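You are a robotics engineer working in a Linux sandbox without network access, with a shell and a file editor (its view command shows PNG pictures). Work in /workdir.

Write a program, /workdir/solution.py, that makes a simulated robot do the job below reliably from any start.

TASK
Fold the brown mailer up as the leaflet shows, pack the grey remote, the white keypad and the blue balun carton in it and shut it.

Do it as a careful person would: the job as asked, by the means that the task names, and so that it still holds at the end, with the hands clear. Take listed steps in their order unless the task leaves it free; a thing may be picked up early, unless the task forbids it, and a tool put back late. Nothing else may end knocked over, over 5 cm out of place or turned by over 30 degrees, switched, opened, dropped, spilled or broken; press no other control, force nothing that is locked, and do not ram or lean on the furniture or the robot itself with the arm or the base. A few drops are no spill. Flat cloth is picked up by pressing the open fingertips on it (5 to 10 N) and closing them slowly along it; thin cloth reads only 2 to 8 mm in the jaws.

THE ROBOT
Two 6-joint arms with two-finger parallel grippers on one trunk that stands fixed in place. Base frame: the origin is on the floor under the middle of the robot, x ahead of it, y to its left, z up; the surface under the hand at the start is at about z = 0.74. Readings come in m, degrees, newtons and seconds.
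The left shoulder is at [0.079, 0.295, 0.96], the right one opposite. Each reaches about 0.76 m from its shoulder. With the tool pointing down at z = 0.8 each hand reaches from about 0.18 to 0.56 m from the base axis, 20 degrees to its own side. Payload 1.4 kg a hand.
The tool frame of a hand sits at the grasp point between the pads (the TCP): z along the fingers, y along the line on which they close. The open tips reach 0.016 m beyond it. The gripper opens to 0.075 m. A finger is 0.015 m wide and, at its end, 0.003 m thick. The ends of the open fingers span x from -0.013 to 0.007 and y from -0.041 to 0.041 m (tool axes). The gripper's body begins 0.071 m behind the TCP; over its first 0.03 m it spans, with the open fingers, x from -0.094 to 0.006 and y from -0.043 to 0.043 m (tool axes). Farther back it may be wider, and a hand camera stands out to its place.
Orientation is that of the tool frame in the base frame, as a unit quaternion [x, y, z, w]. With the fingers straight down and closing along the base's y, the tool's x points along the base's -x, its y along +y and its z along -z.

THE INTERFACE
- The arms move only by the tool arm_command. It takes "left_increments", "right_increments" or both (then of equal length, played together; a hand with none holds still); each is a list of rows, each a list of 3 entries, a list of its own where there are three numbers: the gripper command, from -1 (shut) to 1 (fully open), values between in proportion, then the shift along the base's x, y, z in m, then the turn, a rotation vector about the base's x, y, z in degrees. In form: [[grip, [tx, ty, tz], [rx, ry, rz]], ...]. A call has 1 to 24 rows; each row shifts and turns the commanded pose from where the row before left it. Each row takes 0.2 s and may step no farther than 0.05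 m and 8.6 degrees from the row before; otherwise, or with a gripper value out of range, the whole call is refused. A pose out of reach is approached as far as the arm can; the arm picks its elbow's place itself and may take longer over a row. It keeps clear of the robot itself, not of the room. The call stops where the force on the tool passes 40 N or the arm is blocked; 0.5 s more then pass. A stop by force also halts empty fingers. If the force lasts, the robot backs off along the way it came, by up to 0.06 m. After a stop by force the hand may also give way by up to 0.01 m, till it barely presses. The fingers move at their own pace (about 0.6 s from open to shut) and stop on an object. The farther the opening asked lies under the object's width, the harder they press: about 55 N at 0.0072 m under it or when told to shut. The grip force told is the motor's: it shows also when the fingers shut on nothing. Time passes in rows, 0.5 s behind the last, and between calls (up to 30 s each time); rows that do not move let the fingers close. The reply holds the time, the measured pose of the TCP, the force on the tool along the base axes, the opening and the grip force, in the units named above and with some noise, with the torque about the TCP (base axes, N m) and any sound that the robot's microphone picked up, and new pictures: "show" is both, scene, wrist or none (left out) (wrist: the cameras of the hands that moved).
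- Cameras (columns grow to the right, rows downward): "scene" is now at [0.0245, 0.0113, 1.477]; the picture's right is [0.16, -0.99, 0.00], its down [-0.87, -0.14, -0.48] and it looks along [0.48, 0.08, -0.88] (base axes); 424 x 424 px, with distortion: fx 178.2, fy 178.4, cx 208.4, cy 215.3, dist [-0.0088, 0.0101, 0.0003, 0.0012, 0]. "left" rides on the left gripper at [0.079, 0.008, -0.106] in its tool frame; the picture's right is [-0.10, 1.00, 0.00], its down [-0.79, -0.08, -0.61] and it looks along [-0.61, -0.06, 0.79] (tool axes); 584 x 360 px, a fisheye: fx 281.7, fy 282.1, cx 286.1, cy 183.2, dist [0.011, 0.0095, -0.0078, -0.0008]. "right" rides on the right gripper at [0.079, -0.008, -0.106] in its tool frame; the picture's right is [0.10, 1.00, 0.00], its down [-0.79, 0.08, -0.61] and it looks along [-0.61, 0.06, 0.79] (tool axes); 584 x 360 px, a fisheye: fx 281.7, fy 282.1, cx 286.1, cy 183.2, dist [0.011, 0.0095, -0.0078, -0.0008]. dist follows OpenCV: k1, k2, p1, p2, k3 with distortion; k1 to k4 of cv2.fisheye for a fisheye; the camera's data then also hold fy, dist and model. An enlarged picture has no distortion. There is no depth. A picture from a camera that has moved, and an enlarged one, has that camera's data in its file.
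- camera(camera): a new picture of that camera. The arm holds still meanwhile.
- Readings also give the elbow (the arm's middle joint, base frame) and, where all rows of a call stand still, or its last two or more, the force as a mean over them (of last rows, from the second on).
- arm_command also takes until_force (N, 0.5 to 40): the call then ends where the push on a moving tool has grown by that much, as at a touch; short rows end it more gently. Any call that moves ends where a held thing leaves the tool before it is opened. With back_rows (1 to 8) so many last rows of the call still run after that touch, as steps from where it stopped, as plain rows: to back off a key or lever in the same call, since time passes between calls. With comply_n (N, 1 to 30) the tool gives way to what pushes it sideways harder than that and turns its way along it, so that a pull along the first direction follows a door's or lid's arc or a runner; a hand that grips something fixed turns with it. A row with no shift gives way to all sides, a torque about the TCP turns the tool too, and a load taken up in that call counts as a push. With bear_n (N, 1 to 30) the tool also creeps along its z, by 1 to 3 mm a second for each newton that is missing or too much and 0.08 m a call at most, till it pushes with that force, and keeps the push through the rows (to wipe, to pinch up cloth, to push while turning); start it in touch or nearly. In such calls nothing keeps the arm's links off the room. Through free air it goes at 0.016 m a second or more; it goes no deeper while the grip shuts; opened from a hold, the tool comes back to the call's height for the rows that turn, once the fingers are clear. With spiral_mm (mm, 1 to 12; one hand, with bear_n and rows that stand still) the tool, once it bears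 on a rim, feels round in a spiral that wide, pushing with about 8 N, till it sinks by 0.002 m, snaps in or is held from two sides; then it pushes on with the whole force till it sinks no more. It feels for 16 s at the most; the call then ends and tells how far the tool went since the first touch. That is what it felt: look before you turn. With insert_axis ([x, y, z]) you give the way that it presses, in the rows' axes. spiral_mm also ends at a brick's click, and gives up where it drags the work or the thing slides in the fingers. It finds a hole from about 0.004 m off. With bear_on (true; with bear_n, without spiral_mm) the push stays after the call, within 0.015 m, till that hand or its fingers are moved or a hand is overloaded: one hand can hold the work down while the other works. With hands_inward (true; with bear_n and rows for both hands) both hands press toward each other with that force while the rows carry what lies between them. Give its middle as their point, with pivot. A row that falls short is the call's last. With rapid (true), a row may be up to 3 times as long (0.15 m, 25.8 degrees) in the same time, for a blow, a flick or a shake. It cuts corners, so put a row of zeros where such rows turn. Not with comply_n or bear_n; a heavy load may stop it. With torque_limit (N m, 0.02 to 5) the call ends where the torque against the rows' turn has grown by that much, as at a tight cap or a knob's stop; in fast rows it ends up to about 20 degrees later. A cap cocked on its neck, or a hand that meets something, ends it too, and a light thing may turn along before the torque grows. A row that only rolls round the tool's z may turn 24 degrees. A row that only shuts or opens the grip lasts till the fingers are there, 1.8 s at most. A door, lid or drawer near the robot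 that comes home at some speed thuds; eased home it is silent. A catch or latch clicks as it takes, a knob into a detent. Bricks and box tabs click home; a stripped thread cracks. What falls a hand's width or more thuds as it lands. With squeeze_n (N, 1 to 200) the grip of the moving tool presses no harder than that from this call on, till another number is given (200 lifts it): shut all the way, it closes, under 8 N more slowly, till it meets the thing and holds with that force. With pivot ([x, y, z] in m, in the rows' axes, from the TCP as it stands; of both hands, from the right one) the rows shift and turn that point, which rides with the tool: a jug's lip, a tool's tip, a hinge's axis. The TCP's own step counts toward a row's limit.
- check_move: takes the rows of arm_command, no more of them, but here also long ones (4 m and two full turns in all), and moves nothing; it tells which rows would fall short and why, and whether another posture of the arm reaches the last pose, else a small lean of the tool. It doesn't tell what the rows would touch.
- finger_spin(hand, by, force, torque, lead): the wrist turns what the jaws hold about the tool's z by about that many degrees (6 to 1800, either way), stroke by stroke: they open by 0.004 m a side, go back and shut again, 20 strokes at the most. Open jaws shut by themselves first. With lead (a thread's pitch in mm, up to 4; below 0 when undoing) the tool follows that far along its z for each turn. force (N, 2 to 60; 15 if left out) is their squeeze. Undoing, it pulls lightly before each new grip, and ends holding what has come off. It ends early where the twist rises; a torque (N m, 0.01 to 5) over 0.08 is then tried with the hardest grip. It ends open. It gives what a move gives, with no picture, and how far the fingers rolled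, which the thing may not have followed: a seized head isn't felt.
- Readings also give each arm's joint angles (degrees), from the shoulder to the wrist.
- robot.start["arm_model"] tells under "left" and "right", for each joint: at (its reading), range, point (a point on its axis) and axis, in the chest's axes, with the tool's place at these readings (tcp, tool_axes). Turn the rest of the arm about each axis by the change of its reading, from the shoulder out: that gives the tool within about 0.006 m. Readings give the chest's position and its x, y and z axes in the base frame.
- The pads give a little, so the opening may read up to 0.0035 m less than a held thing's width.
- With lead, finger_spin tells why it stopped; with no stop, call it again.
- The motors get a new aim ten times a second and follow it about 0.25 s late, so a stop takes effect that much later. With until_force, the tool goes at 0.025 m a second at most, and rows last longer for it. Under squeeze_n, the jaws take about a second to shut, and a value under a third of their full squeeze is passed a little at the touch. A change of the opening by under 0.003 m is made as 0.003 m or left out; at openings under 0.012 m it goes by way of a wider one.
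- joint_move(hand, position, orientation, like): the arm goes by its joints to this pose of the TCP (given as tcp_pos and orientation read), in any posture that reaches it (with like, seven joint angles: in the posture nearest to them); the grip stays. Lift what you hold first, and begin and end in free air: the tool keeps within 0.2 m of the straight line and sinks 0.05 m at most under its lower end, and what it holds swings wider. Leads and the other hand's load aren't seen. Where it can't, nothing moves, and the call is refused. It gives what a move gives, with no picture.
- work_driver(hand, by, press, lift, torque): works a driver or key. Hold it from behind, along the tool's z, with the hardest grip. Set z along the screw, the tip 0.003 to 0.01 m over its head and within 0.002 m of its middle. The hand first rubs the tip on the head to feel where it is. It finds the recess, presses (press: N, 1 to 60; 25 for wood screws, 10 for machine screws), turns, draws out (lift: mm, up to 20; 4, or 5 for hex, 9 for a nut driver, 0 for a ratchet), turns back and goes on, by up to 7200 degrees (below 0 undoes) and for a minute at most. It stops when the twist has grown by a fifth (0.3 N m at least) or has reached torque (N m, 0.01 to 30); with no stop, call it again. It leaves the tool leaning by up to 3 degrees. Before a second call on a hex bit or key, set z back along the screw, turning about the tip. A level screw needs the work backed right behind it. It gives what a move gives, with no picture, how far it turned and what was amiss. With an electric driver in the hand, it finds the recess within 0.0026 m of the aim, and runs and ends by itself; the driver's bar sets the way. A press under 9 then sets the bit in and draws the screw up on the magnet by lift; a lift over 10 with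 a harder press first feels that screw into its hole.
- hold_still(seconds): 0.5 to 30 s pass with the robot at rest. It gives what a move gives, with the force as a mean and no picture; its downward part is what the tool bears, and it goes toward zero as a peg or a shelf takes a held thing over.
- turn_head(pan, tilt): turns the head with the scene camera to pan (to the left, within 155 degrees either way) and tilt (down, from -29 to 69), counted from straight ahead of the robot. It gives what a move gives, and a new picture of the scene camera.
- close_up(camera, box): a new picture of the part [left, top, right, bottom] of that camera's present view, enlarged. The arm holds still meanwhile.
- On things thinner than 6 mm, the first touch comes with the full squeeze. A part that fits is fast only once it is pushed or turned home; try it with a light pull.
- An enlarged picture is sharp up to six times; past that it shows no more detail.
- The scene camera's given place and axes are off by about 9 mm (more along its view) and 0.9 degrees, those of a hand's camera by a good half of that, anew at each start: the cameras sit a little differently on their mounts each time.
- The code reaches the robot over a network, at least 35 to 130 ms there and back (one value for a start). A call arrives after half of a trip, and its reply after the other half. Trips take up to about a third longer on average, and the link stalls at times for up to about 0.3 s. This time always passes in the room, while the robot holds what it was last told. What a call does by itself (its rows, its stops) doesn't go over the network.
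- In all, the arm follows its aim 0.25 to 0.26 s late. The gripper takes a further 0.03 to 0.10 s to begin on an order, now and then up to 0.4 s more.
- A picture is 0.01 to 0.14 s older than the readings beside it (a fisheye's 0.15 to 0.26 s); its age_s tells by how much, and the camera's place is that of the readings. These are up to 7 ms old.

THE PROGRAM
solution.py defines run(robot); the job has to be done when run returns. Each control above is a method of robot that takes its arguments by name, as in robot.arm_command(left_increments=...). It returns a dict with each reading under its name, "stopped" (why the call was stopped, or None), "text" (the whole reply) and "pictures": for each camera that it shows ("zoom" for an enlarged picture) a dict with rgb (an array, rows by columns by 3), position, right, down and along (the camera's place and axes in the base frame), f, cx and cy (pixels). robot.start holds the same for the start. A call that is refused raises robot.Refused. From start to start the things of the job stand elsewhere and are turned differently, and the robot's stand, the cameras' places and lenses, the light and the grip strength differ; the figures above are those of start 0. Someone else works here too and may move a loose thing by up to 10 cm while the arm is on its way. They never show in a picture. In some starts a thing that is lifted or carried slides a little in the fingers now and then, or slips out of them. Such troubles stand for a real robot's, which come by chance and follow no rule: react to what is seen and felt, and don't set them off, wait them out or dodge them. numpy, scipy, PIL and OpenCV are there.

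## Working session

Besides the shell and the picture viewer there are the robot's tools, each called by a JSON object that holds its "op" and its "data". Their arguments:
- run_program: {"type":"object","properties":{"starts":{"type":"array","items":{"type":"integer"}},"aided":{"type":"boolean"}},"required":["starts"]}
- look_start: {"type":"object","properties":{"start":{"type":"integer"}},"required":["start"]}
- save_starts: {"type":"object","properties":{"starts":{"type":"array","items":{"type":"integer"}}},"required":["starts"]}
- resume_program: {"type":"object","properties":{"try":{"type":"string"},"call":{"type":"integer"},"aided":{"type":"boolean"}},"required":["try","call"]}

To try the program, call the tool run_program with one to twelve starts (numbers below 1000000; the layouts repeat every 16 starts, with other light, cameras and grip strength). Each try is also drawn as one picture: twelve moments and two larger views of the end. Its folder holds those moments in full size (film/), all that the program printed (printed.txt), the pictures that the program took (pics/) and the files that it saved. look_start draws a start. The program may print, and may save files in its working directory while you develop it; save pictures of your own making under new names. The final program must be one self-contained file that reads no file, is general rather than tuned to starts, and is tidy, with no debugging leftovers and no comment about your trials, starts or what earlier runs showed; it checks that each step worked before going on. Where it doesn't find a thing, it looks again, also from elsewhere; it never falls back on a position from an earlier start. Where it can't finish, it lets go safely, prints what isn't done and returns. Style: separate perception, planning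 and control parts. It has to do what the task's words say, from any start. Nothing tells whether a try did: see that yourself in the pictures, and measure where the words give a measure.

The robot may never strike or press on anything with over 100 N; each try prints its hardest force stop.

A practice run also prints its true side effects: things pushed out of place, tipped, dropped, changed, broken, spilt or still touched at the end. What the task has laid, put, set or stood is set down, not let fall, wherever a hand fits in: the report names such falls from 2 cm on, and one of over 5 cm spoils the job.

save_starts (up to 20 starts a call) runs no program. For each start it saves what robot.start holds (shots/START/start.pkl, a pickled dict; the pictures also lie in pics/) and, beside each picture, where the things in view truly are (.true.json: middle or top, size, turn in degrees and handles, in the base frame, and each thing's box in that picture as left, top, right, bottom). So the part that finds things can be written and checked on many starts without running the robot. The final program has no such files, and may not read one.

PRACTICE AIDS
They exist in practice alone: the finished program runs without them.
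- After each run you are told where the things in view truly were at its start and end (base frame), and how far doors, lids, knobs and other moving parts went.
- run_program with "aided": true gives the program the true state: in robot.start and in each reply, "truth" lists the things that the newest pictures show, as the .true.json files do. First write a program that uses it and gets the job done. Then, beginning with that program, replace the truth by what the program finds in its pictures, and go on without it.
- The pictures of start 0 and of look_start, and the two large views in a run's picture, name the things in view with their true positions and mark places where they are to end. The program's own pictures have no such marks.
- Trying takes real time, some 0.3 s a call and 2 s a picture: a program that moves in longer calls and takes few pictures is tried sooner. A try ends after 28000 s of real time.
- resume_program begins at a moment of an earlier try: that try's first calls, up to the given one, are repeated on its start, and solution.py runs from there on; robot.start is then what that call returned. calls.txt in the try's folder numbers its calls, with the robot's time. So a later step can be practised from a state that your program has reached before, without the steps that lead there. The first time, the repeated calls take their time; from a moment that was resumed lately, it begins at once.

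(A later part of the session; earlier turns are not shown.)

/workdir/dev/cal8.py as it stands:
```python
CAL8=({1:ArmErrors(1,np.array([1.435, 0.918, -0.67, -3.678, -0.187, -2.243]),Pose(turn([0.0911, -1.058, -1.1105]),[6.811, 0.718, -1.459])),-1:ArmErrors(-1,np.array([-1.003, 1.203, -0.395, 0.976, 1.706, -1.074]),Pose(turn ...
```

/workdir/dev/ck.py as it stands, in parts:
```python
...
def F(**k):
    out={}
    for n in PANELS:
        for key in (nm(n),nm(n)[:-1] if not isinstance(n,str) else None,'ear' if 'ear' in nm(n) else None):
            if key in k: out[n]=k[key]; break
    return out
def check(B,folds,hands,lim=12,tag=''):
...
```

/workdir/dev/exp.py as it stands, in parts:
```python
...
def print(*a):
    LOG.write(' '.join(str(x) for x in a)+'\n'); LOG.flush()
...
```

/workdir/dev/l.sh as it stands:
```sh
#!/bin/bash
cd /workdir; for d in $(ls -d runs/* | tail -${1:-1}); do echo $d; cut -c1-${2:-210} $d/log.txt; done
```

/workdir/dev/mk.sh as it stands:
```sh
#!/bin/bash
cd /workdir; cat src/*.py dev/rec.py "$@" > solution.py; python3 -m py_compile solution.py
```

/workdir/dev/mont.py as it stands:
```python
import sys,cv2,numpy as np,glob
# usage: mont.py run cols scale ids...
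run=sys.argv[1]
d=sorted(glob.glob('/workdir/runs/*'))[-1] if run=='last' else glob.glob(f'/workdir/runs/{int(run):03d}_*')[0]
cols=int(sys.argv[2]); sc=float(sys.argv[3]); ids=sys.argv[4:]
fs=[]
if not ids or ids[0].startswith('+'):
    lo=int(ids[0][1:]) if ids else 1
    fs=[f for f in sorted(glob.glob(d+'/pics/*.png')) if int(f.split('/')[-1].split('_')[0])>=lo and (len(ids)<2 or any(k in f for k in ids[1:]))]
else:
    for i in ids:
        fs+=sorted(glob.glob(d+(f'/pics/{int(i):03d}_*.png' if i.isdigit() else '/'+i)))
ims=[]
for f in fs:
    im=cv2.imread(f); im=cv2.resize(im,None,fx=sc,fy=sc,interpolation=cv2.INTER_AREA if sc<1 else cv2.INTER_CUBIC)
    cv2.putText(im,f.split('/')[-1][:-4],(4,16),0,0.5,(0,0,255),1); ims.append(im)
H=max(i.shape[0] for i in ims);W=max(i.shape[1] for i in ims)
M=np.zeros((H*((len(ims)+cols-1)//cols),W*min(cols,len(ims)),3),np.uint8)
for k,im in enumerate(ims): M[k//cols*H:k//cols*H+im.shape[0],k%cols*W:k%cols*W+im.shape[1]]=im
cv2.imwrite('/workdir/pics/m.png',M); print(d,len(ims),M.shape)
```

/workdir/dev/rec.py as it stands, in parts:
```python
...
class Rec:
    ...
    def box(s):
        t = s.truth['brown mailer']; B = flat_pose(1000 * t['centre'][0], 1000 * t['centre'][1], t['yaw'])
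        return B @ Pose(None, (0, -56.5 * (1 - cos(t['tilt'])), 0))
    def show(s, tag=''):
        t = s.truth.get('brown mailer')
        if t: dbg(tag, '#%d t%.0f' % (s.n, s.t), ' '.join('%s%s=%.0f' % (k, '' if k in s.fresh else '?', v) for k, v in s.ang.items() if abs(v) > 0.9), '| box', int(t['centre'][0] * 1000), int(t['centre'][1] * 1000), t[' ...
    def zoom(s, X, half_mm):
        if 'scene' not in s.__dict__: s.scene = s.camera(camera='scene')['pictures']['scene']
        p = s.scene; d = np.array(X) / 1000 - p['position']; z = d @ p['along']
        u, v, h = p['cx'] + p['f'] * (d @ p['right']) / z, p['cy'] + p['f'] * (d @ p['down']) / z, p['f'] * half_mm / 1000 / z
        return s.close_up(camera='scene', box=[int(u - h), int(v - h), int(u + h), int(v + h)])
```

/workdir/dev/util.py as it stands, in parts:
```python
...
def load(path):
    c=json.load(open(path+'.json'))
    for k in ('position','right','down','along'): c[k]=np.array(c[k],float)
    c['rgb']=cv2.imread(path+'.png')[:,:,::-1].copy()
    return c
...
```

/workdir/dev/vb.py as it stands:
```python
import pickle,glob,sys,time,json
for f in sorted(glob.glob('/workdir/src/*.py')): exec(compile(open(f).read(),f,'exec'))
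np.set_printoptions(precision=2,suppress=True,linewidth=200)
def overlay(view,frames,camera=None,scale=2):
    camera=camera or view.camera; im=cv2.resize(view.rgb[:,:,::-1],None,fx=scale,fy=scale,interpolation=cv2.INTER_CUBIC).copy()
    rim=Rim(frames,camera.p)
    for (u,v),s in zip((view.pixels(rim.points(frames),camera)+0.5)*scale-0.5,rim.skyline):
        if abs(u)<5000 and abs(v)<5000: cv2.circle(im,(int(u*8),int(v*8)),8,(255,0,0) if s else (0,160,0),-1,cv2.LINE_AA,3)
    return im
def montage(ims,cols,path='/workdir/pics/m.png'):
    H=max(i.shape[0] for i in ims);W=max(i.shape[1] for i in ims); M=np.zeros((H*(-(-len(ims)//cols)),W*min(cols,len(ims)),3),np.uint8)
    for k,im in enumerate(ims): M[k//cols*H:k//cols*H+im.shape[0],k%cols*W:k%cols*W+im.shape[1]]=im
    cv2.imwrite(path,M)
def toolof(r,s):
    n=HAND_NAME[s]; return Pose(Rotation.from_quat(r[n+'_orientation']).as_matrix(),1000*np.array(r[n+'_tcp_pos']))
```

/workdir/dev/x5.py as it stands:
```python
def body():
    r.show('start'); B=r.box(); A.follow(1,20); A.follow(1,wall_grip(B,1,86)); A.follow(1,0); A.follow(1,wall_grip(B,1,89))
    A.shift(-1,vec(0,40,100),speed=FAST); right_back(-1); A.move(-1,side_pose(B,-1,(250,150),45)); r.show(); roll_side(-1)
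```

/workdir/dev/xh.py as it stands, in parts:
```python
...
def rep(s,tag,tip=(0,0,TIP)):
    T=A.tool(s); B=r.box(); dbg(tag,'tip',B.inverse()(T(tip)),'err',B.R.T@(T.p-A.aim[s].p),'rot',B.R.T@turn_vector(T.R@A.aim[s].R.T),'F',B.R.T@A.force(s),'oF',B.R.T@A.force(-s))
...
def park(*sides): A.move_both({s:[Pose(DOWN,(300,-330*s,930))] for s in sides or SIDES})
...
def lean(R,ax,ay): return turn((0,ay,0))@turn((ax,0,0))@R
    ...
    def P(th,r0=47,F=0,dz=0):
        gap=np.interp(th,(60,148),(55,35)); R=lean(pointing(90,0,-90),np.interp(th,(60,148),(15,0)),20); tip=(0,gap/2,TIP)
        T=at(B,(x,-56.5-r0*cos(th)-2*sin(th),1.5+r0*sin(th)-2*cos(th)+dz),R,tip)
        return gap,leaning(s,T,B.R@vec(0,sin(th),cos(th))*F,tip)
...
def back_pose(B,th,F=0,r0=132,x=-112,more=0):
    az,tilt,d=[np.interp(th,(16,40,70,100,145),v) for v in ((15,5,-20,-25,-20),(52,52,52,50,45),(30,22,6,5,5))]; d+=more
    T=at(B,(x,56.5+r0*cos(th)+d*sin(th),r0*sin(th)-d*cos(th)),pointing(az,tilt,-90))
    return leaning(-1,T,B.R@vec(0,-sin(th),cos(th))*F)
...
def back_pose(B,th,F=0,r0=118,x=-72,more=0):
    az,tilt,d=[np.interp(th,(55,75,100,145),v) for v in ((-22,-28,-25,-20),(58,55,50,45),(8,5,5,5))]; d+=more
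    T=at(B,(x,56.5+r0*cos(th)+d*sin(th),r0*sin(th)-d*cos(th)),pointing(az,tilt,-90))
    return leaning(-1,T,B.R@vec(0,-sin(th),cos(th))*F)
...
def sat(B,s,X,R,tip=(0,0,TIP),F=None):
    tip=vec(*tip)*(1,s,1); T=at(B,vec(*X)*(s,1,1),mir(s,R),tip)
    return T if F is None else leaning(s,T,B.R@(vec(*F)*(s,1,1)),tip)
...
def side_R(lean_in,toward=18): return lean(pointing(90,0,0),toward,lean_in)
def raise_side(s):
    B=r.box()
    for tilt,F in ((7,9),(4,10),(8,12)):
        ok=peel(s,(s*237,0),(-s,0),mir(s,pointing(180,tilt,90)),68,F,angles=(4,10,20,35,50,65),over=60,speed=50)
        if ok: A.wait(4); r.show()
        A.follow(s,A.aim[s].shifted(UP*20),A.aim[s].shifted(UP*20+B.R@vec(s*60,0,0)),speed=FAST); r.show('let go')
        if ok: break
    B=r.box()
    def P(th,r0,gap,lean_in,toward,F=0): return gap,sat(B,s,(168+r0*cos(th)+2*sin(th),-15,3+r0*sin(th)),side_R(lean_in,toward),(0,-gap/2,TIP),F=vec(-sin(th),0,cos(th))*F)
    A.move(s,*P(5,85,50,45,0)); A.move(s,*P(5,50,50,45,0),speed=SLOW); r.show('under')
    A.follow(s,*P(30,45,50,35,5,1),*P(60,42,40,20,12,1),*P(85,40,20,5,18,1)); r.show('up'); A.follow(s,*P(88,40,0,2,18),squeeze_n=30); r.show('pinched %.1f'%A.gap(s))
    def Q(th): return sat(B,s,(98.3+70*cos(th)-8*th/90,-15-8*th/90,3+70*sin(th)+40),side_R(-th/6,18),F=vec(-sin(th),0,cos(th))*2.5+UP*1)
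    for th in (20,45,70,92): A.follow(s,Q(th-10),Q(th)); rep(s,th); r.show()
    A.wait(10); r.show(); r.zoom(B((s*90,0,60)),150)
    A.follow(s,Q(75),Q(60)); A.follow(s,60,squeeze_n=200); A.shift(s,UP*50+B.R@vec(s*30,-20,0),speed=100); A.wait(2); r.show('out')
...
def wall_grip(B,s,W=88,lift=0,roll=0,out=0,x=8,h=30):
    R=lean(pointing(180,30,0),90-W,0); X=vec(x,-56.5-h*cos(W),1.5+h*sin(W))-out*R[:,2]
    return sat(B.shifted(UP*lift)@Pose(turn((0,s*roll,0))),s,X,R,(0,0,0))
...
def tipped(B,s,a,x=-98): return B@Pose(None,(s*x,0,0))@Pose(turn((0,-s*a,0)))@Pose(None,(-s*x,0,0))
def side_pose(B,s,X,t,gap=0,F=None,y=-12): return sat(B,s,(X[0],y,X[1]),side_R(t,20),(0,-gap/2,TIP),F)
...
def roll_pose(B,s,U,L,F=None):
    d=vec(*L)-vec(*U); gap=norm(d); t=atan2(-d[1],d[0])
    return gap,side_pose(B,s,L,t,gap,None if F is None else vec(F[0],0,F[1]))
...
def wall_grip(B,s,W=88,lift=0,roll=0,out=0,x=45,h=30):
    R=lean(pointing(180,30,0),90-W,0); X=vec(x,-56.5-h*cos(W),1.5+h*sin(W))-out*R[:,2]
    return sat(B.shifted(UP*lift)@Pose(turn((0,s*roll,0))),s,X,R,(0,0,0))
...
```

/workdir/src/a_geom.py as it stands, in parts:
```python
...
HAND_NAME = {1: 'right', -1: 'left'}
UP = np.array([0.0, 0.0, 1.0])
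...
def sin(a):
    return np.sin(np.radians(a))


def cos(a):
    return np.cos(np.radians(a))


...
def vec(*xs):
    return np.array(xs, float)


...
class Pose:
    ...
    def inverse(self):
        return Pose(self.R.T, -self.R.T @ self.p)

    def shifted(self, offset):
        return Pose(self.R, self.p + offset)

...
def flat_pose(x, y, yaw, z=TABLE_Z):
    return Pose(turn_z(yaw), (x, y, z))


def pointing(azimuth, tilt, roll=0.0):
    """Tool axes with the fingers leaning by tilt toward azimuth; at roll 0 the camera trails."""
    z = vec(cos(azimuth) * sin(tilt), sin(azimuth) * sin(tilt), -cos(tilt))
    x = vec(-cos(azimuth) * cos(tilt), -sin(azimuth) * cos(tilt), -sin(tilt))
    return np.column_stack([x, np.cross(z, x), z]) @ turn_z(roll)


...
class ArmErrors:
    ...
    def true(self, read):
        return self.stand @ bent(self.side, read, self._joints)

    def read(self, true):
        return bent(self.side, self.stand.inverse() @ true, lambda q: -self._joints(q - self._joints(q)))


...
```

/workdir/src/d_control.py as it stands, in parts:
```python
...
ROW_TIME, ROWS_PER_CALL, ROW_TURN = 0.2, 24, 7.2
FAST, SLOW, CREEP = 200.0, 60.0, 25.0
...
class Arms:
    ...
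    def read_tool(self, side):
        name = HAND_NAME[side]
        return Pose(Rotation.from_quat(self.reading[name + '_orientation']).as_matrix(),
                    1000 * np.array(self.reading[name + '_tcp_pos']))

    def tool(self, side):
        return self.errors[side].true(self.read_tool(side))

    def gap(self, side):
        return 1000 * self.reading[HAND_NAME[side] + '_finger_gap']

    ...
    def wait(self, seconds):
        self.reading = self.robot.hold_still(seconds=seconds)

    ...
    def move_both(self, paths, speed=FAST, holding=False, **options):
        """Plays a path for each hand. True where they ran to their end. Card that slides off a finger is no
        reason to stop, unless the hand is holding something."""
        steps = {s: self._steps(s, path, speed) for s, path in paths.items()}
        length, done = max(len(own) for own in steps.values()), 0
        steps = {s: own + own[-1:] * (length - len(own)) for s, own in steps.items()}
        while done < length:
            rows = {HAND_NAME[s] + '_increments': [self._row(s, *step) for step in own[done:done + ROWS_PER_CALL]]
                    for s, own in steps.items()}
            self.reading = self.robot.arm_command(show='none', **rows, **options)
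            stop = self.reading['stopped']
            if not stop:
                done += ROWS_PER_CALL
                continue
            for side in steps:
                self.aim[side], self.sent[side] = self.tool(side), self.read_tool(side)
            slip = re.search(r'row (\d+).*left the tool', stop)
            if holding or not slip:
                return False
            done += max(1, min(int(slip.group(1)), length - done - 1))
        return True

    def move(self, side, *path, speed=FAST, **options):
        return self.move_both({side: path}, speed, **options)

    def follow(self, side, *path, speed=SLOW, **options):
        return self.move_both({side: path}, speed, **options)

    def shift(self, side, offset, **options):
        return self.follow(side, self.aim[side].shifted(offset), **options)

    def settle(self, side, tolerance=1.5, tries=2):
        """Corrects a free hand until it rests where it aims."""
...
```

```bash
cd /workdir; cat > dev/t9.py <<'EOF'
exec(open('/workdir/dev/ck.py').read()); exec(open('/workdir/dev/xh.py').read()); exec(open('/workdir/dev/cal8.py').read())
c=pickle.load(open('/workdir/runs/060_start8/rec.pkl','rb')); B=flat_pose(400,-17,-91)
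for k in c[6:12]:
    T=CAL8[0][-1].true(toolof(k['r'],-1)); print(k['n'],B.inverse()(T((0,0,16))),k['r']['left_joint angles'],len(k['kw'].get('left_increments',[])))
for th,kw in ((65,dict(x=200,more=15)),(65,dict(more=15)),(80,{}),(95,{})):
    T=back_pose(B,-1,th,**kw); print(B.inverse()(T((0,0,16)))); check(B,F(front=88,back=72,ear=85,outerL=45),{-1:(0,T)})
EOF
python3 dev/t9.py
```

```text
6 [-250.   -3.  158.] [-11.2, 11.4, 0.0, 119.1, 30.2, 44.5, 3.1] 3
7 [-219.   75.  157.] [-3.7, 57.1, 0.0, 48.3, 85.8, 41.6, -22.0] 12
8 [-217.   -9.  179.] [-2.7, 33.3, 0.0, 82.8, 74.7, 45.7, -21.8] 8
9 [-217.   -8.  178.] [-2.5, 33.2, 0.0, 82.9, 74.2, 46.1, -21.5] 0
10 [-229.   53.  160.] [-4.6, 53.1, 0.0, 55.0, 86.6, 43.2, -25.7] 14
11 [-259.  -73.  148.] [-15.4, -10.1, 0.0, 143.5, 19.8, 49.1, 12.5] 7
[-200.  126.   98.]
 | L q[  0  86  14 113  41 -41] LIMIT
[-72. 126.  98.]
 | L q[ 13  85  14 100  36 -23] LIMIT
[-72.  82. 115.]
 | L q[ 14  83  14 102  38 -23] LIMIT tip/lid:-0 tip/wingL:2 finger/lid:-1 finger/wingL:-1 rail/wingL:12
[-72.  51. 118.]
 | L q[ 16  81  14  99  40 -17] LIMIT finger/lid:-1 finger/tuck:2 finger/wingL:-0 rail/tuck:0 rail/wingL:2
```

```bash
cd /workdir; python3 - <<'EOF'
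p='/workdir/src/d_control.py'; s=open(p).read()
s=s.replace("""            if not stop:
                done += ROWS_PER_CALL
                continue
            for side in steps:
                self.aim[side], self.sent[side] = self.tool(side), self.read_tool(side)
""","""            for side in steps:
                if stop or any(key.startswith(HAND_NAME[side] + ' hand out of reach') for key in self.reading):
                    self.aim[side], self.sent[side] = self.tool(side), self.read_tool(side)
            if not stop:
                done += ROWS_PER_CALL
                continue
""")
open(p,'w').write(s)
EOF
cat >> dev/xh.py <<'EOF'
def behind_pose(B,s,th,F=0,r0=125,x=80,d=6):
    return sat(B,s,(x,56.5+r0*cos(th)+d*sin(th),r0*sin(th)-d*cos(th)),lean(pointing(188,55,0),th-90,0),F=vec(0,-sin(th),cos(th))*F)
def right_back(s,to=97):
    B=r.box(); P=lambda *a,**k: behind_pose(B,s,*a,**k)
    A.move(s,0,P(68,x=210,d=25).shifted(UP*30),P(68,x=180,d=25),P(68,d=25))
    A.follow(s,P(80,2),P(to,2)); r.show('pushed'); A.wait(5); r.show()
    A.follow(s,P(70,d=20),P(70,x=190,d=20),P(70,x=220,d=20).shifted(UP*30),speed=100); r.show('free')
EOF
cat > dev/t9.py <<'EOF'
exec(open('/workdir/dev/ck.py').read()); exec(open('/workdir/dev/xh.py').read()); exec(open('/workdir/dev/cal8.py').read())
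B=flat_pose(400,-17,-91)
for th,kw in ((68,dict(x=180,d=25)),(68,dict(d=25)),(80,{}),(95,{})):
    T=behind_pose(B,-1,th,**kw); print(B.inverse()(T((0,0,16)))); check(B,F(front=88,back=max(72,th),ear=85,outerL=45),{-1:(0,T),1:(2,wall_grip(B,1))})
EOF
python3 dev/t9.py
```

```text
[-180.  127.  107.]
 | L q[   2   83   14  116   35 -103] LIMIT | R q[ 35  28 124   8  67 -50] tip/front:-0 finger/front:-0 | arms 229 (tip,rail)
[-80. 127. 107.]
 | L q[ 12  82  14 102  31 -85] LIMIT | R q[ 35  28 124   8  67 -50] tip/front:-0 finger/front:-0 | arms 166 (tip,rail)
[-80.  84. 122.]
 | L q[ 14  55  57  70  33 -81] tip/lid:-0 tip/wingL:0 finger/lid:-1 finger/wingL:-1 | R q[ 35  28 124   8  67 -50] tip/front:-0 finger/front:-0 | arms 127 (tip,rail)
[-80.  52. 125.]
 | L q[ 16  34  94  38  37 -78] tip/lid:-0 tip/wingL:0 finger/lid:-1 finger/wingL:-1 | R q[ 35  28 124   8  67 -50] tip/front:-0 finger/front:-0 | arms 102 (tip,rail)
```

```bash
cd /workdir; cat >> dev/xh.py <<'EOF'
def behind_pose(B,s,th,F=0,r0=135,x=122,d=6):
    return sat(B,s,(x,56.5+r0*cos(th)+d*sin(th),r0*sin(th)-d*cos(th)),pointing(170,45,0),F=vec(0,-sin(th),cos(th))*F)
def right_back(s,to=97):
    B=r.box(); P=lambda *a,**k: behind_pose(B,s,*a,**k)
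    A.move(s,0,P(70,x=210,d=20).shifted(UP*30),P(70,x=170,d=20),P(70,d=20))
    A.follow(s,P(80,1),P(to,1)); r.show('pushed'); A.wait(5); r.show()
    A.follow(s,P(72,d=15),P(72,x=170,d=15),P(72,x=220,d=15).shifted(UP*30),speed=100); r.show('free')
EOF
sed -i 's/(68,dict(x=180,d=25)),(68,dict(d=25))/(70,dict(x=170,d=20)),(70,dict(d=20))/' dev/t9.py; python3 dev/t9.py;  dev/mk.sh dev/cal8.py dev/xh.py dev/x5.py
```

```text
[-170.  121.  120.]
 | L q[  7  40  80  45  47 -68] | R q[ 35  28 124   8  67 -50] tip/front:-0 finger/front:-0 | arms 213 (rail,rail)
[-122.  121.  120.]
 | L q[ 13  41  80  40  49 -61] finger/wingL:2 | R q[ 35  28 124   8  67 -50] tip/front:-0 finger/front:-0 | arms 179 (finger,rail)
[-122.   86.  132.]
 | L q[ 14  32  91  36  49 -60] tip/wingL:-1 finger/wingL:-1 | R q[ 35  28 124   8  67 -50] tip/front:-0 finger/front:-0 | arms 154 (tip,rail)
[-122.   51.  135.]
 | L q[ 15  25 102  32  50 -58] tip/wingL:-1 finger/wingL:0 | R q[ 35  28 124   8  67 -50] tip/front:-0 finger/front:-0 | arms 134 (tip,rail)
```

{"op": "resume_program", "data": {"try": "057_start8", "call": 181, "aided": true}}

```text
start 8: the program ran to its end; ended at 402 s after 40 calls; force stops 3, the hardest at 43 N; side effects: spares box front is still touched; picture: runs/061_start8/film.png
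truly, at the start (base frame, m): brown mailer middle [0.404, -0.056, 0.741], turned -81.0 degrees; grey remote middle [0.433, 0.285, 0.748], turned -63.0 degrees; brown mailer inside top [0.408, -0.055, 0.743], turned -81.0 degrees; white keypad middle [0.31, -0.368, 0.748], turned 151.0 degrees; blue balun carton middle [0.486, -0.356, 0.748], turned 136.0 degrees; brown mailer left front ear middle [0.298, 0.049, 0.741], turned to -0.0 degrees (shut 90.0, open 0.0); brown mailer right front ear middle [0.334, -0.188, 0.741], turned to -0.0 degrees (shut 90.0, open 0.0); brown mailer left outer wall middle [0.384, 0.075, 0.741], turned to -0.0 degrees (shut 90.0, open 0.0); brown mailer left wall top middle [0.378, 0.111, 0.741], turned to 0.0 degrees (shut 90.0, open 0.0); brown mailer front wall middle [0.315, -0.069, 0.741], turned to 0.0 degrees (shut 90.0, open 0.0); brown mailer right wall top middle [0.429, -0.223, 0.741], turned to 0.0 degrees (shut 90.0, open 0.0); brown mailer right inner wall middle [0.435, -0.259, 0.741], turned to 0.0 degrees (shut 90.0, open 0.0); brown mailer left inner wall middle [0.372, 0.147, 0.741], turned to 0.0 degrees (shut 90.0, open 0.0); brown mailer right outer wall middle [0.424, -0.186, 0.741], turned to -0.0 degrees (shut 90.0, open 0.0); brown mailer left back ear middle [0.473, 0.076, 0.741], turned to 0.0 degrees (shut 90.0, open 0.0); brown mailer right back ear middle [0.509, -0.161, 0.741], turned to 0.0 degrees (shut 90.0, open 0.0)
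truly, at the end (base frame, m): brown mailer middle [0.402, -0.021, 0.742], turned -90.0 degrees; grey remote middle [0.444, 0.196, 0.748], turned -61.0 degrees; white keypad middle [0.31, -0.368, 0.748], turned 151.0 degrees; blue balun carton middle [0.486, -0.356, 0.748], turned 136.0 degrees; brown mailer front wall middle [0.344, -0.021, 0.775], turned to 87.2 degrees (shut 90.0, open 0.0); brown mailer right front ear middle [0.37, -0.117, 0.775], turned to 86.8 degrees (shut 90.0, open 0.0); brown mailer right outer wall middle [0.403, -0.153, 0.742], turned to 0.1 degrees (shut 90.0, open 0.0); brown mailer back wall middle [0.466, -0.02, 0.774], turned to 77.8 degrees (shut 90.0, open 0.0); brown mailer right back ear middle [0.458, -0.139, 0.774], turned to 17.5 degrees (shut 90.0, open 0.0); brown mailer right wall top middle [0.403, -0.19, 0.742], turned to 0.1 degrees (shut 90.0, open 0.0); brown mailer left front ear middle [0.369, 0.076, 0.775], turned to 85.7 degrees (shut 90.0, open 0.0); brown mailer lid middle [0.479, -0.02, 0.862], turned to 5.6 degrees (shut 90.0, open 0.0); brown mailer right inner wall middle [0.403, -0.226, 0.742], turned to 0.4 degrees (shut 90.0, open 0.0); brown mailer left back ear middle [0.441, 0.077, 0.778], turned to 82.8 degrees (shut 90.0, open 0.0); brown mailer right lid wing middle [0.48, -0.132, 0.862], turned to 0.1 degrees (shut 90.0, open 0.0); brown mailer left outer wall middle [0.402, 0.099, 0.768], turned to 50.2 degrees (shut 90.0, open 0.0)
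truly, parts that move: brown mailer left front ear turns from 90 (shut) to 0 (open) degrees: -0 at the start, -0 to 92.7 on the way, 85.7 at the end; brown mailer right front ear turns from 90 (shut) to 0 (open) degrees: -0 at the start, -0 to 86.9 on the way, 86.8 at the end; brown mailer left outer wall turns from 90 (shut) to 0 (open) degrees: -0 at the start, -0 to 90.4 on the way, 50.2 at the end; brown mailer left wall top turns from 90 (shut) to 0 (open) degrees: 0 at the start, 0 to 27.1 on the way, 2.9 at the end; brown mailer front wall turns from 90 (shut) to 0 (open) degrees: 0 at the start, 0 to 89.5 on the way, 87.2 at the end; brown mailer right wall top turns from 90 (shut) to 0 (open) degrees: 0 at the start, 0 to 0.1 on the way, 0.1 at the end; brown mailer right inner wall turns from 90 (shut) to 0 (open) degrees: 0 at the start, 0 to 0.4 on the way, 0.4 at the end; brown mailer left inner wall turns from 90 (shut) to 0 (open) degrees: 0 at the start, 0 to 23.5 on the way, 10.1 at the end
```

```bash
cd /workdir; dev/l.sh; python3 dev/mont.py last 3 1 +224 zoom
```

```text
runs/061_start8
start #1 t343 front=88 topL=1 fearR=87 fearL=86 outerL=45 back=72 bearL=83 wingL=6 bearR=17 lid=5 | box 400 -18 -92.0 tilt 1
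pushed #8 t354 front=89 topL=1 fearR=87 fearL=86 outerL=43 back=90 bearL=86 wingL=9 bearR=17 lid=6 tuck?=-1 | box 397 -17 -91.0 
 #9 t360 front=89 topL=1 fearR=87 fearL=86 outerL=43 back=90 bearL=86 wingL=9 bearR=17 lid=6 tuck?=-1 | box 397 -17 -91.0 
free #10 t362 front=89 topL?=1 fearR=87 fearL=86 outerL?=43 back=83 bearL=83 wingL=7 bearR=17 lid=6 tuck?=-1 | box 397 -17 -91.0 
 #11 t365 front=89 topL=1 fearR=87 fearL=86 outerL?=43 back=83 bearL=83 wingL=7 bearR=18 lid=6 tuck?=-1 | box 397 -17 -91.0 
(150, 100) #17 t372 front=90 innerL=3 topL=7 fearR=87 fearL=86 outerL=28 back=81 bearL=83 wingL=6 bearR=18 lid=6 tuck?=-1 | box 397 -22 -93.0 
(105, 110) #18 t374 front=90 innerL=4 topL=8 fearR=87 fearL=86 outerL=42 back=81 bearL=83 wingL=6 bearR=18 lid=6 tuck?=-1 | box 397 -22 -92.0 
(75, 104) #19 t375 front=89 innerL=4 topL=8 fearR=87 fearL=87 outerL=59 back=81 bearL=83 wingL=6 bearR=18 lid=6 tuck?=-1 | box 398 -22 -92.0 
(53, 84) #20 t376 front=89 topL=2 fearR=87 fearL=89 outerL=83 back=80 bearL=88 wingL=6 bearR=18 lid=6 tuck?=-1 | box 398 -22 -92.0 
  STOP 21 stopped in row 3 (left hand): the held thing left the tool; the commanded pose is now the 
(50, 66) #22 t379 front=89 innerL=2 topL=4 fearR=87 fearL=90 outerL=90 back=80 bearL=90 wingL=6 bearR=18 lid=6 tuck?=-1 | box 398 -22 -92.0 
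(56, 46) #23 t380 front=89 innerL=6 topL=8 fearR=87 fearL=92 outerL=90 back=79 bearL=90 wingL=6 bearR=18 lid=6 tuck?=-1 | box 399 -23 -92.0 
  STOP 24 stopped in row 2 (left hand): the force on the tool passed its limit at 41 N (the readings
(70, 32) #24 t381 front=89 innerL=4 topL=10 fearR=87 fearL=92 outerL=90 back=79 bearL=90 wingL=6 bearR=18 lid=6 tuck?=-1 | box 400 -22 -91.0 
  STOP 25 stopped in row 8 (left hand): the force on the tool passed its limit at 43 N (the readings
squeezed 34.6 #26 t384 front=88 innerL=5 topL=16 fearR=87 fearL=91 outerL=90 back=79 bearL=90 wingL=6 bearR=18 lid=6 tuck?=-1 | box 402 -21 -90.0 
 #27 t386 front=88 innerL=6 topL=15 fearR=87 fearL=90 outerL=90 back=79 bearL=90 wingL=6 bearR=18 lid=6 tuck?=-1 | box 402 -21 -90.0 
down 34.9 #28 t387 front=88 innerL=6 topL=15 fearR=87 fearL=90 outerL=90 back=79 bearL=90 wingL=6 bearR=18 lid=6 tuck?=-1 | box 402 -21 -90.0 
 tip [-81.7 -10.7  51.5] err [ 0.6 -0.1  3.5] rot [ 0.1 -0.3  0.1] F [-2.6 -1.6 28.2] oF [-0.4  1.6 -0.6]
down 35.0 #29 t388 front=88 innerL=6 topL=15 fearR=87 fearL=90 outerL=90 back=79 bearL=90 wingL=6 bearR=18 lid=6 tuck?=-1 | box 402 -21 -90.0 
 tip [-83.6 -12.3  47. ] err [-1.2 -1.6  4. ] rot [-0.4 -0.1  0.4] F [-3.7 -2.9 30.3] oF [ 0.1  0.8 -0.4]
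  STOP 30 stopped in row 2 (left hand): the force on the tool passed its limit at 40 N (the readings
down 35.0 #30 t389 front=88 innerL=7 topL=14 fearR=87 fearL=90 outerL=90 back=79 bearL=90 wingL=6 bearR=18 lid=6 tuck?=-1 | box 402 -21 -90.0 
 tip [-81.3  -9.7  52.8] err [0. 0. 0.] rot [0. 0. 0.] F [-2.1 -3.6 16.2] oF [1.4 0.6 0.7]
down 35.0 #31 t390 front=88 innerL=7 topL=14 fearR=87 fearL=90 outerL=90 back=79 bearL=90 wingL=6 bearR=18 lid=6 tuck?=-1 | box 402 -21 -90.0 
 tip [-81.8 -10.2  51.6] err [-0.5 -0.5  3.8] rot [-0.1  0.1  0. ] F [-2.2 -1.2 27.8] oF [-0.3 -0.3  0.5]
hard 33.9 #33 t394 front=87 innerL=7 topL=14 fearR=87 fearL=90 outerL=90 back=79 bearL=90 wingL=6 bearR=18 lid=6 tuck?=-1 | box 403 -21 -90.0 
  STOP 37 stopped in row 4 (left hand): the held thing left the tool; the commanded pose is now the 
out #38 t400 front=87 innerL=10 topL=5 fearR=87 fearL=88 outerL=78 back=78 bearL=86 wingL=6 bearR=18 lid=6 tuck?=-1 | box 402 -21 -90.0 
 #39 t401 front=87 innerL?=10 topL=3 fearR=87 fearL=86 outerL=50 back=78 bearL=83 wingL?=6 bearR=18 lid=6 tuck?=-1 | box 402 -21 -90.0 
/workdir/runs/061_start8 2 (424, 848, 3)
```

```bash
cd /workdir; cat >> dev/xh.py <<'EOF'
def roll_side(s):
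    B=r.box(); P=lambda *a: roll_pose(B,s,*a)
    A.move(s,*P((235,170),(284,121)),P((235,80),(284,31))[1]); A.settle(s)
    for U,L in (((150,100),(199,51)),((105,110),(154,61)),((75,104),(124,55)),((53,84),(99,38)),((50,66),(99,42)),((56,46),(99,34)),((70,32),(99,27))):
        A.follow(s,*P(U,L,(-2,0) if L[0]<100 else None),speed=50); r.show(U)
    g,T=P((88,25),(100,25)); A.follow(s,T,speed=20); A.follow(s,0,squeeze_n=20); r.show('squeezed %.1f'%A.gap(s)); A.wait(1); r.show()
    A.follow(s,0,squeeze_n=200); A.wait(2); r.show('hard %.1f'%A.gap(s)); r.zoom(B((s*90,0,40)),130)
    A.follow(s,25,squeeze_n=200); r.show('open')
    if r.ang['inner'+'RL'[s<0]]+r.ang['top'+'RL'[s<0]]>175: A.shift(s,-A.aim[s].R[:,2]*90); r.show('out'); park(s); r.show(); r.zoom(B((s*90,0,40)),130)
EOF
cat > dev/x5.py <<'EOF'
def body():
    r.show('start'); roll_side(-1)
EOF
dev/mk.sh dev/cal8.py dev/xh.py dev/x5.py
```

```text
(no output)
```

{"op": "resume_program", "data": {"try": "061_start8", "call": 191, "aided": true}}

```text
start 8: the program ran to its end; ended at 394 s after 23 calls; force stops 0; side effects: spares box front is still touched; picture: runs/062_start8/film.png
truly, at the start (base frame, m): brown mailer middle [0.404, -0.056, 0.741], turned -81.0 degrees; grey remote middle [0.433, 0.285, 0.748], turned -63.0 degrees; brown mailer inside top [0.408, -0.055, 0.743], turned -81.0 degrees; white keypad middle [0.31, -0.368, 0.748], turned 151.0 degrees; blue balun carton middle [0.486, -0.356, 0.748], turned 136.0 degrees; brown mailer left front ear middle [0.298, 0.049, 0.741], turned to -0.0 degrees (shut 90.0, open 0.0); brown mailer right front ear middle [0.334, -0.188, 0.741], turned to -0.0 degrees (shut 90.0, open 0.0); brown mailer left outer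 wall middle [0.384, 0.075, 0.741], turned to -0.0 degrees (shut 90.0, open 0.0); brown mailer left wall top middle [0.378, 0.111, 0.741], turned to 0.0 degrees (shut 90.0, open 0.0); brown mailer front wall middle [0.315, -0.069, 0.741], turned to 0.0 degrees (shut 90.0, open 0.0); brown mailer right wall top middle [0.429, -0.223, 0.741], turned to 0.0 degrees (shut 90.0, open 0.0); brown mailer right inner wall middle [0.435, -0.259, 0.741], turned to 0.0 degrees (shut 90.0, open 0.0); brown mailer left inner wall middle [0.372, 0.147, 0.741], turned to 0.0 degrees (shut 90.0, open 0.0); brown mailer right outer wall middle [0.424, -0.186, 0.741], turned to -0.0 degrees (shut 90.0, open 0.0); brown mailer left back ear middle [0.473, 0.076, 0.741], turned to 0.0 degrees (shut 90.0, open 0.0); brown mailer right back ear middle [0.509, -0.161, 0.741], turned to 0.0 degrees (shut 90.0, open 0.0)
truly, at the end (base frame, m): brown mailer middle [0.398, -0.018, 0.742], turned -91.0 degrees; grey remote middle [0.444, 0.196, 0.748], turned -61.0 degrees; white keypad middle [0.31, -0.368, 0.748], turned 151.0 degrees; blue balun carton middle [0.486, -0.356, 0.748], turned 136.0 degrees; brown mailer front wall middle [0.341, -0.017, 0.775], turned to 88.9 degrees (shut 90.0, open 0.0); brown mailer right front ear middle [0.363, -0.114, 0.774], turned to 86.8 degrees (shut 90.0, open 0.0); brown mailer right outer wall middle [0.394, -0.15, 0.742], turned to 0.2 degrees (shut 90.0, open 0.0); brown mailer back wall middle [0.458, -0.02, 0.775], turned to 82.8 degrees (shut 90.0, open 0.0); brown mailer right back ear middle [0.448, -0.138, 0.774], turned to 17.5 degrees (shut 90.0, open 0.0); brown mailer right wall top middle [0.393, -0.187, 0.742], turned to 0.1 degrees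 (shut 90.0, open 0.0); brown mailer left front ear middle [0.368, 0.078, 0.774], turned to 89.5 degrees (shut 90.0, open 0.0); brown mailer left inner wall middle [0.4, 0.073, 0.777], turned to 104.4 degrees (shut 90.0, open 0.0); brown mailer left outer wall middle [0.4, 0.08, 0.775], turned to 89.7 degrees (shut 90.0, open 0.0); brown mailer left wall top middle [0.4, 0.077, 0.81], turned to 74.8 degrees (shut 90.0, open 0.0); brown mailer lid middle [0.464, -0.02, 0.863], turned to 5.6 degrees (shut 90.0, open 0.0); brown mailer right lid wing middle [0.461, -0.132, 0.863], turned to 0.1 degrees (shut 90.0, open 0.0)
truly, parts that move: brown mailer left front ear turns from 90 (shut) to 0 (open) degrees: -0 at the start, -0 to 90.1 on the way, 89.5 at the end; brown mailer right front ear turns from 90 (shut) to 0 (open) degrees: -0 at the start, -0 to 86.9 on the way, 86.8 at the end; brown mailer left outer wall turns from 90 (shut) to 0 (open) degrees: -0 at the start, -0 to 90.4 on the way, 89.7 at the end; brown mailer left wall top turns from 90 (shut) to 0 (open) degrees: 0 at the start, 0 to 75.5 on the way, 74.8 at the end; brown mailer front wall turns from 90 (shut) to 0 (open) degrees: 0 at the start, 0 to 89 on the way, 88.9 at the end; brown mailer right wall top turns from 90 (shut) to 0 (open) degrees: 0 at the start, 0 to 0.1 on the way, 0.1 at the end; brown mailer right inner wall turns from 90 (shut) to 0 (open) degrees: 0 at the start, 0 to 0.4 on the way, 0.4 at the end; brown mailer left inner wall turns from 90 (shut) to 0 (open) degrees: 0 at the start, 0 to 104.7 on the way, 104.4 at the end
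```

```bash
cd /workdir; dev/l.sh; python3 dev/mont.py last 3 1 +224 zoom
```

```text
runs/062_start8
start #1 t364 front=89 fearR=87 back=83 bearR=17 wingL=7 fearL=86 lid=6 bearL=83 | box 397 -17 -91.0 
(150, 100) #6 t372 front=89 fearR=87 back=82 bearR=18 wingL=6 fearL=87 lid=6 innerL=1 bearL=84 topL=2 outerL=63 | box 397 -17 -91.0 
(105, 110) #7 t374 front=89 fearR=87 back=81 bearR=18 wingL=6 fearL=89 lid=6 innerL=2 bearL=89 topL=4 outerL=86 | box 397 -17 -91.0 
(75, 104) #8 t375 front=89 fearR=87 back=81 bearR=18 wingL=6 fearL=90 lid=6 innerL=12 bearL=90 topL=21 outerL=90 | box 398 -19 -92.0 
(53, 84) #9 t377 front=89 fearR=87 back=81 bearR=18 wingL=6 fearL=90 lid=6 innerL=12 bearL=90 topL=59 outerL=90 | box 398 -19 -92.0 
(50, 66) #10 t378 front=89 fearR=87 back=82 bearR=18 wingL=6 fearL=90 lid=6 innerL=30 bearL=90 topL=66 outerL=90 | box 399 -21 -92.0 
(56, 46) #11 t379 front=89 fearR=87 back=82 bearR=18 wingL=6 fearL=90 lid=6 innerL=54 bearL=90 topL=68 outerL=90 | box 399 -21 -92.0 
(70, 32) #12 t380 front=89 fearR=87 back=82 bearR=18 wingL=6 fearL=90 lid=6 innerL=84 bearL=90 topL=67 outerL=90 | box 399 -21 -92.0 
squeezed 8.8 #14 t384 front=89 fearR=87 back=83 bearR=18 wingL=6 fearL=90 lid=6 innerL=105 bearL=90 topL=76 outerL=90 | box 398 -18 -91.0 
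 #15 t386 front=89 fearR=87 back=83 bearR=18 wingL=6 fearL=90 lid=6 innerL=105 bearL=90 topL=76 outerL=90 | box 398 -18 -91.0 
hard 8.8 #17 t389 front=89 fearR=87 back=83 bearR=18 wingL=6 fearL=90 lid=6 innerL=105 bearL=90 topL=76 outerL=90 | box 398 -18 -91.0 
open #20 t390 front=89 fearR=87 back=83 bearR=18 wingL=6 fearL=90 lid=6 innerL=104 bearL=90 topL=75 outerL=90 | box 398 -18 -91.0 
out #21 t392 front=89 fearR=87 back=83 bearR=18 wingL=6 fearL=90 lid=6 innerL=104 bearL=90 topL=75 outerL=90 | box 398 -18 -91.0 
 #22 t394 front=89 fearR=87 back=83 bearR=18 wingL?=6 fearL=90 lid=6 innerL=104 bearL=90 topL=75 outerL=90 | box 398 -18 -91.0 
/workdir/runs/062_start8 2 (424, 848, 3)
```

View /workdir/pics/m.png

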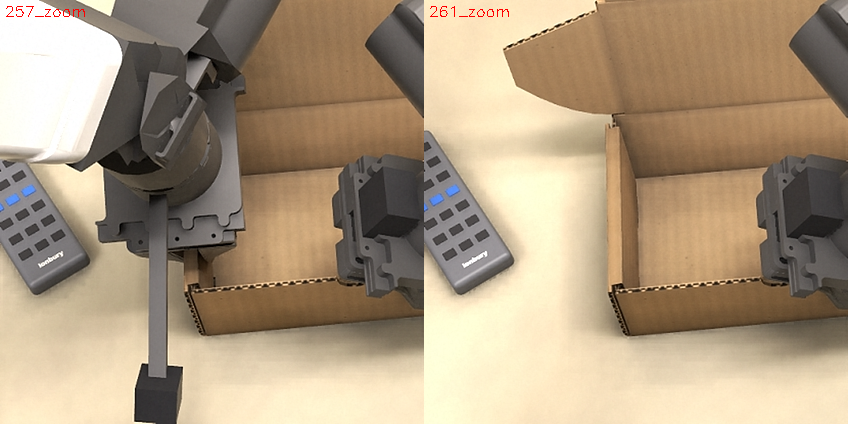

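```bash
cd /workdir; python3 - <<'EOF'
import pickle
c=pickle.load(open('runs/062_start8/rec.pkl','rb'))
for k in c:
    x={a:b for a,b in k['r'].items() if not a.startswith(('left_','right_','chest','head','time','left joints','stopped'))}
    if x: print(k['n'],x)
EOF
cat runs/062_start8/printed.txt | head; tail -3 runs/062_start8/calls.txt
```

```text
18 {'taken': ''}
19 {'7.56 times; it has an f, cx and cy of its own': ''}
23 {'7.56 times; it has an f, cx and cy of its own': ''}
212 392.1 s arm_command
213 394.0 s arm_command
214 394.1 s close_up
```

```bash
cd /workdir; cat >> dev/xh.py <<'EOF'
def press_top(s,y,F=20):
    B=r.box(); R=pointing(100,25,0)
    A.move(s,0,sat(B,s,(94,y,130),R),sat(B,s,(94,y,82),R)); A.settle(s); A.follow(s,sat(B,s,(94,y,70),R),sat(B,s,(94,y,69),R,F=(0,0,-F)),speed=20); r.show('press'); rep(s,'')
    A.wait(8); r.show(); A.follow(s,sat(B,s,(94,y,82),R),sat(B,s,(94,y,130),R)); r.show('off')
EOF
cat > dev/x5.py <<'EOF'
def body():
    r.show('start'); press_top(-1,35,15); press_top(-1,0,28); park(-1)
EOF
dev/mk.sh dev/cal8.py dev/xh.py dev/x5.py; grep -l heard runs/*/log.txt | head -3;  grep -h heard runs/*/log.txt | head
```

```text
runs/052_start8/log.txt
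  NOTE 8 heard : thud, thud
```

{"op": "resume_program", "data": {"try": "062_start8", "call": 213, "aided": true}}

```text
start 8: the program ran to its end; ended at 434 s after 17 calls; force stops 0; side effects: spares box front is still touched; picture: runs/063_start8/film.png
truly, at the start (base frame, m): brown mailer middle [0.404, -0.056, 0.741], turned -81.0 degrees; grey remote middle [0.433, 0.285, 0.748], turned -63.0 degrees; brown mailer inside top [0.408, -0.055, 0.743], turned -81.0 degrees; white keypad middle [0.31, -0.368, 0.748], turned 151.0 degrees; blue balun carton middle [0.486, -0.356, 0.748], turned 136.0 degrees; brown mailer left front ear middle [0.298, 0.049, 0.741], turned to -0.0 degrees (shut 90.0, open 0.0); brown mailer right front ear middle [0.334, -0.188, 0.741], turned to -0.0 degrees (shut 90.0, open 0.0); brown mailer left outer wall middle [0.384, 0.075, 0.741], turned to -0.0 degrees (shut 90.0, open 0.0); brown mailer left wall top middle [0.378, 0.111, 0.741], turned to 0.0 degrees (shut 90.0, open 0.0); brown mailer front wall middle [0.315, -0.069, 0.741], turned to 0.0 degrees (shut 90.0, open 0.0); brown mailer right wall top middle [0.429, -0.223, 0.741], turned to 0.0 degrees (shut 90.0, open 0.0); brown mailer right inner wall middle [0.435, -0.259, 0.741], turned to 0.0 degrees (shut 90.0, open 0.0); brown mailer left inner wall middle [0.372, 0.147, 0.741], turned to 0.0 degrees (shut 90.0, open 0.0); brown mailer right outer wall middle [0.424, -0.186, 0.741], turned to -0.0 degrees (shut 90.0, open 0.0); brown mailer left back ear middle [0.473, 0.076, 0.741], turned to 0.0 degrees (shut 90.0, open 0.0); brown mailer right back ear middle [0.509, -0.161, 0.741], turned to 0.0 degrees (shut 90.0, open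 0.0)
truly, at the end (base frame, m): brown mailer middle [0.4, -0.02, 0.741], turned -92.0 degrees; grey remote middle [0.444, 0.196, 0.748], turned -61.0 degrees; brown mailer inside top [0.404, -0.02, 0.743], turned -92.0 degrees; white keypad middle [0.31, -0.368, 0.748], turned 151.0 degrees; blue balun carton middle [0.486, -0.356, 0.748], turned 136.0 degrees; brown mailer front wall middle [0.343, -0.018, 0.775], turned to 88.8 degrees (shut 90.0, open 0.0); brown mailer right front ear middle [0.364, -0.115, 0.774], turned to 86.8 degrees (shut 90.0, open 0.0); brown mailer right outer wall middle [0.395, -0.152, 0.742], turned to 0.2 degrees (shut 90.0, open 0.0); brown mailer back wall middle [0.457, -0.022, 0.775], turned to 87.8 degrees (shut 90.0, open 0.0); brown mailer right back ear middle [0.445, -0.141, 0.774], turned to 17.5 degrees (shut 90.0, open 0.0); brown mailer right wall top middle [0.393, -0.189, 0.742], turned to 0.1 degrees (shut 90.0, open 0.0); brown mailer left front ear middle [0.371, 0.076, 0.774], turned to 89.5 degrees (shut 90.0, open 0.0); brown mailer left inner wall middle [0.403, 0.071, 0.776], turned to 94.2 degrees (shut 90.0, open 0.0); brown mailer lid middle [0.46, -0.022, 0.863], turned to 0.6 degrees (shut 90.0, open 0.0); brown mailer left wall top middle [0.403, 0.075, 0.809], turned to 85.2 degrees (shut 90.0, open 0.0); brown mailer right lid wing middle [0.456, -0.134, 0.863], turned to 0.1 degrees (shut 90.0, open 0.0)
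truly, parts that move: brown mailer left front ear turns from 90 (shut) to 0 (open) degrees: -0 at the start, -0 to 90.1 on the way, 89.5 at the end; brown mailer right front ear turns from 90 (shut) to 0 (open) degrees: -0 at the start, -0 to 86.9 on the way, 86.8 at the end; brown mailer left outer wall turns from 90 (shut) to 0 (open) degrees: -0 at the start, -0 to 90.4 on the way, 89.6 at the end; brown mailer left wall top turns from 90 (shut) to 0 (open) degrees: 0 at the start, 0 to 85.2 on the way, 85.2 at the end; brown mailer front wall turns from 90 (shut) to 0 (open) degrees: 0 at the start, 0 to 89.1 on the way, 88.8 at the end; brown mailer right wall top turns from 90 (shut) to 0 (open) degrees: 0 at the start, 0 to 0.1 on the way, 0.1 at the end; brown mailer right inner wall turns from 90 (shut) to 0 (open) degrees: 0 at the start, 0 to 0 on the way, 0 at the end; brown mailer left inner wall turns from 90 (shut) to 0 (open) degrees: 0 at the start, 0 to 105.3 on the way, 94.2 at the end
```

```bash
cd /workdir; dev/l.sh
```

```text
runs/063_start8
start #1 t395 front=89 fearR=87 back=83 bearR=18 fearL=90 innerL=104 outerL=90 topL=75 lid=6 | box 398 -18 -91.0 
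press #7 t403 front=89 fearR=87 back=82 bearR?=18 fearL=90 innerL=105 outerL=90 topL=74 lid=-3 wingL=6 bearL=90 | box 400 -21 -93.0 
 tip [-97.3  31.1  70.4] err [ 4.7 12.3 11.2] rot [ 3.4 -1.3 -0. ] F [ 0.7 -0.3 17.4] oF [0.4 0.5 0.8]
 #8 t412 front=89 fearR=87 back=82 bearR?=18 fearL=90 innerL=105 outerL=90 topL=74 lid=-4 wingL=6 bearL=90 | box 400 -21 -93.0 
off #9 t414 front=89 fearR=87 back=82 bearR?=18 fearL=90 innerL=105 outerL=90 topL=74 wingL=6 bearL=90 | box 400 -21 -92.0 
  NOTE 14 heard : click, click
press #14 t421 front=89 fearR=87 back=83 bearR?=18 fearL=90 innerL=99 outerL=90 topL=80 wingL=6 bearL=91 | box 400 -20 -92.0 
 tip [-95.2  -4.7  65.5] err [ 6.6 15.5 13. ] rot [ 3.6 -1.3  0.3] F [-1.2 -3.2 25.2] oF [ 1.   0.4 -0.1]
 #15 t429 front=89 fearR=87 back=87 bearR?=18 fearL=90 innerL=94 outerL=90 topL=85 wingL=6 bearL=90 | box 400 -20 -92.0 
off #16 t432 front=89 fearR=87 back=88 bearR?=18 fearL=90 innerL=94 outerL=90 topL=85 wingL=6 bearL=90 | box 400 -20 -92.0 
```

```bash
cd /workdir; cat >> dev/xh.py <<'EOF'
def pinch_wall(s):
    B=r.box(); W=r.ang.get('front',80)
    A.move(s,36,wall_grip(B,s,W,out=130),wall_grip(B,s,W,out=60)); A.settle(s); A.follow(s,wall_grip(B,s,W)); A.follow(s,0); A.follow(s,wall_grip(B,s,89)); r.show('pinched %.1f'%A.gap(s))
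def unpinch(s):
    A.follow(s,36); A.shift(s,-A.aim[s].R[:,2]*90,speed=FAST); park(s)
def ear_pose(B,s,e,ph,W=86,rho=36,F=0,d=6):
    if e<0: W=88
    up=vec(0,e*cos(W),sin(W)); inn=vec(0,-e*sin(W),cos(W)); ex=vec(1,0,0); n=inn*cos(ph)-ex*sin(ph)
    X=vec(94.8,e*56.5,1.5)+(20 if e>0 else 28)*up+rho*(ex*cos(ph)+inn*sin(ph))-d*n
    R=pointing(np.interp(ph,(0,60,100,148),(190,160,132,120)),np.interp(ph,(0,148),(50,40)),90) if e>0 else lean(pointing(15,0,0),np.interp(ph,(0,90,148),(20,5,-8)),20)
    return sat(B,s,X,R,F=F*n)
def fold_ear(s,e,to=148):
    B=r.box(); P=lambda *a,**k: ear_pose(B,s,e,*a,**k)
    if e>0: A.move(s,0,P(-15,rho=85).shifted(UP*70),P(-15,rho=85)); A.settle(s); A.move(s,P(-10,d=12))
    else: A.move(s,0,P(-10,d=12).shifted(UP*70)); A.settle(s); A.move(s,P(-10,d=12))
    for ph in (60,120,to):
        A.follow(s,*[P(ph-k,F=2.5) for k in ((45,30,15,0) if ph<130 else (15,0))],speed=80); r.show(ph)
    rep(s,'end'); A.wait(10); r.show()
    A.follow(s,P(120),P(95),P(75),P(60),P(60,rho=80),P(60,rho=80).shifted(UP*60),speed=100); r.show('out')
def raise_side(s):
    h=-s; B=r.box(); H=A.aim[h]
    A.move_both({h:[tipped(B,s,7)@B.inverse()@H],s:[0,side_pose(B,s,(265,90),50)]}); r.show('tipped')
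    A.move(s,side_pose(B,s,(262,14),50)); A.settle(s); rep(s,'ready')
    A.follow(s,side_pose(B,s,(255,6),50),side_pose(B,s,(190,6),50)); r.show('under')
    A.move_both({h:[H],s:[side_pose(B,s,(155,6),50)]},speed=SLOW); r.show('down'); rep(s,'')
    P=lambda th,F=3: side_pose(B,s,(98.3+52*cos(th)+4*sin(th),1.5+52*sin(th)-3*cos(th)),50,F=F*vec(-sin(th),0,cos(th)))
    for th in (30,60,92): A.follow(s,P(th-15),P(th)); r.show(th); rep(s,'')
    A.wait(5); r.show()
    A.follow(s,P(70,0),P(50,0),side_pose(B,s,(200,45),45),side_pose(B,s,(270,35),45),speed=100); r.show('back')
def roll_side(s):
    B=r.box(); P=lambda *a: roll_pose(B,s,*a)
    A.move(s,*P((235,80),(284,31))); A.settle(s)
    for U,L in (((150,100),(199,51)),((105,110),(154,61)),((75,104),(124,55)),((53,84),(99,38)),((50,66),(99,42)),((56,46),(99,34)),((70,32),(99,27))):
        A.follow(s,*P(U,L,(-2,0) if L[0]<100 else None),speed=50); r.show(U)
    g,T=P((88,25),(100,25)); A.follow(s,T,speed=20); A.follow(s,0); A.wait(1); r.show('squeezed %.1f'%A.gap(s))
    A.follow(s,25); r.show('open'); A.shift(s,-A.aim[s].R[:,2]*75); r.show('out')
def press_top(s,y=-15,F=26):
    B=r.box(); R=side_R(0,20)
    A.move(s,0,sat(B,s,(94.5,y,84),R)); A.settle(s); A.follow(s,sat(B,s,(94.5,y,70),R),sat(B,s,(94.5,y,69),R,F=(0,0,-F)),speed=20); r.show('press'); rep(s,'')
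    A.wait(3); r.show(); A.follow(s,sat(B,s,(94,y,82),R),sat(B,s,(94,y,130),R)); r.show('off')
EOF
cat > dev/x5.py <<'EOF'
def body():
    r.show('start'); unpinch(1); pinch_wall(-1); fold_ear(1,1); raise_side(1); roll_side(1); press_top(1); park(1); unpinch(-1); r.show('end'); r.zoom(r.box()((0,30,60)),180)
EOF
dev/mk.sh dev/cal8.py dev/xh.py dev/x5.py; tail -1 runs/063_start8/calls.txt
```

```text
230 433.5 s arm_command
```

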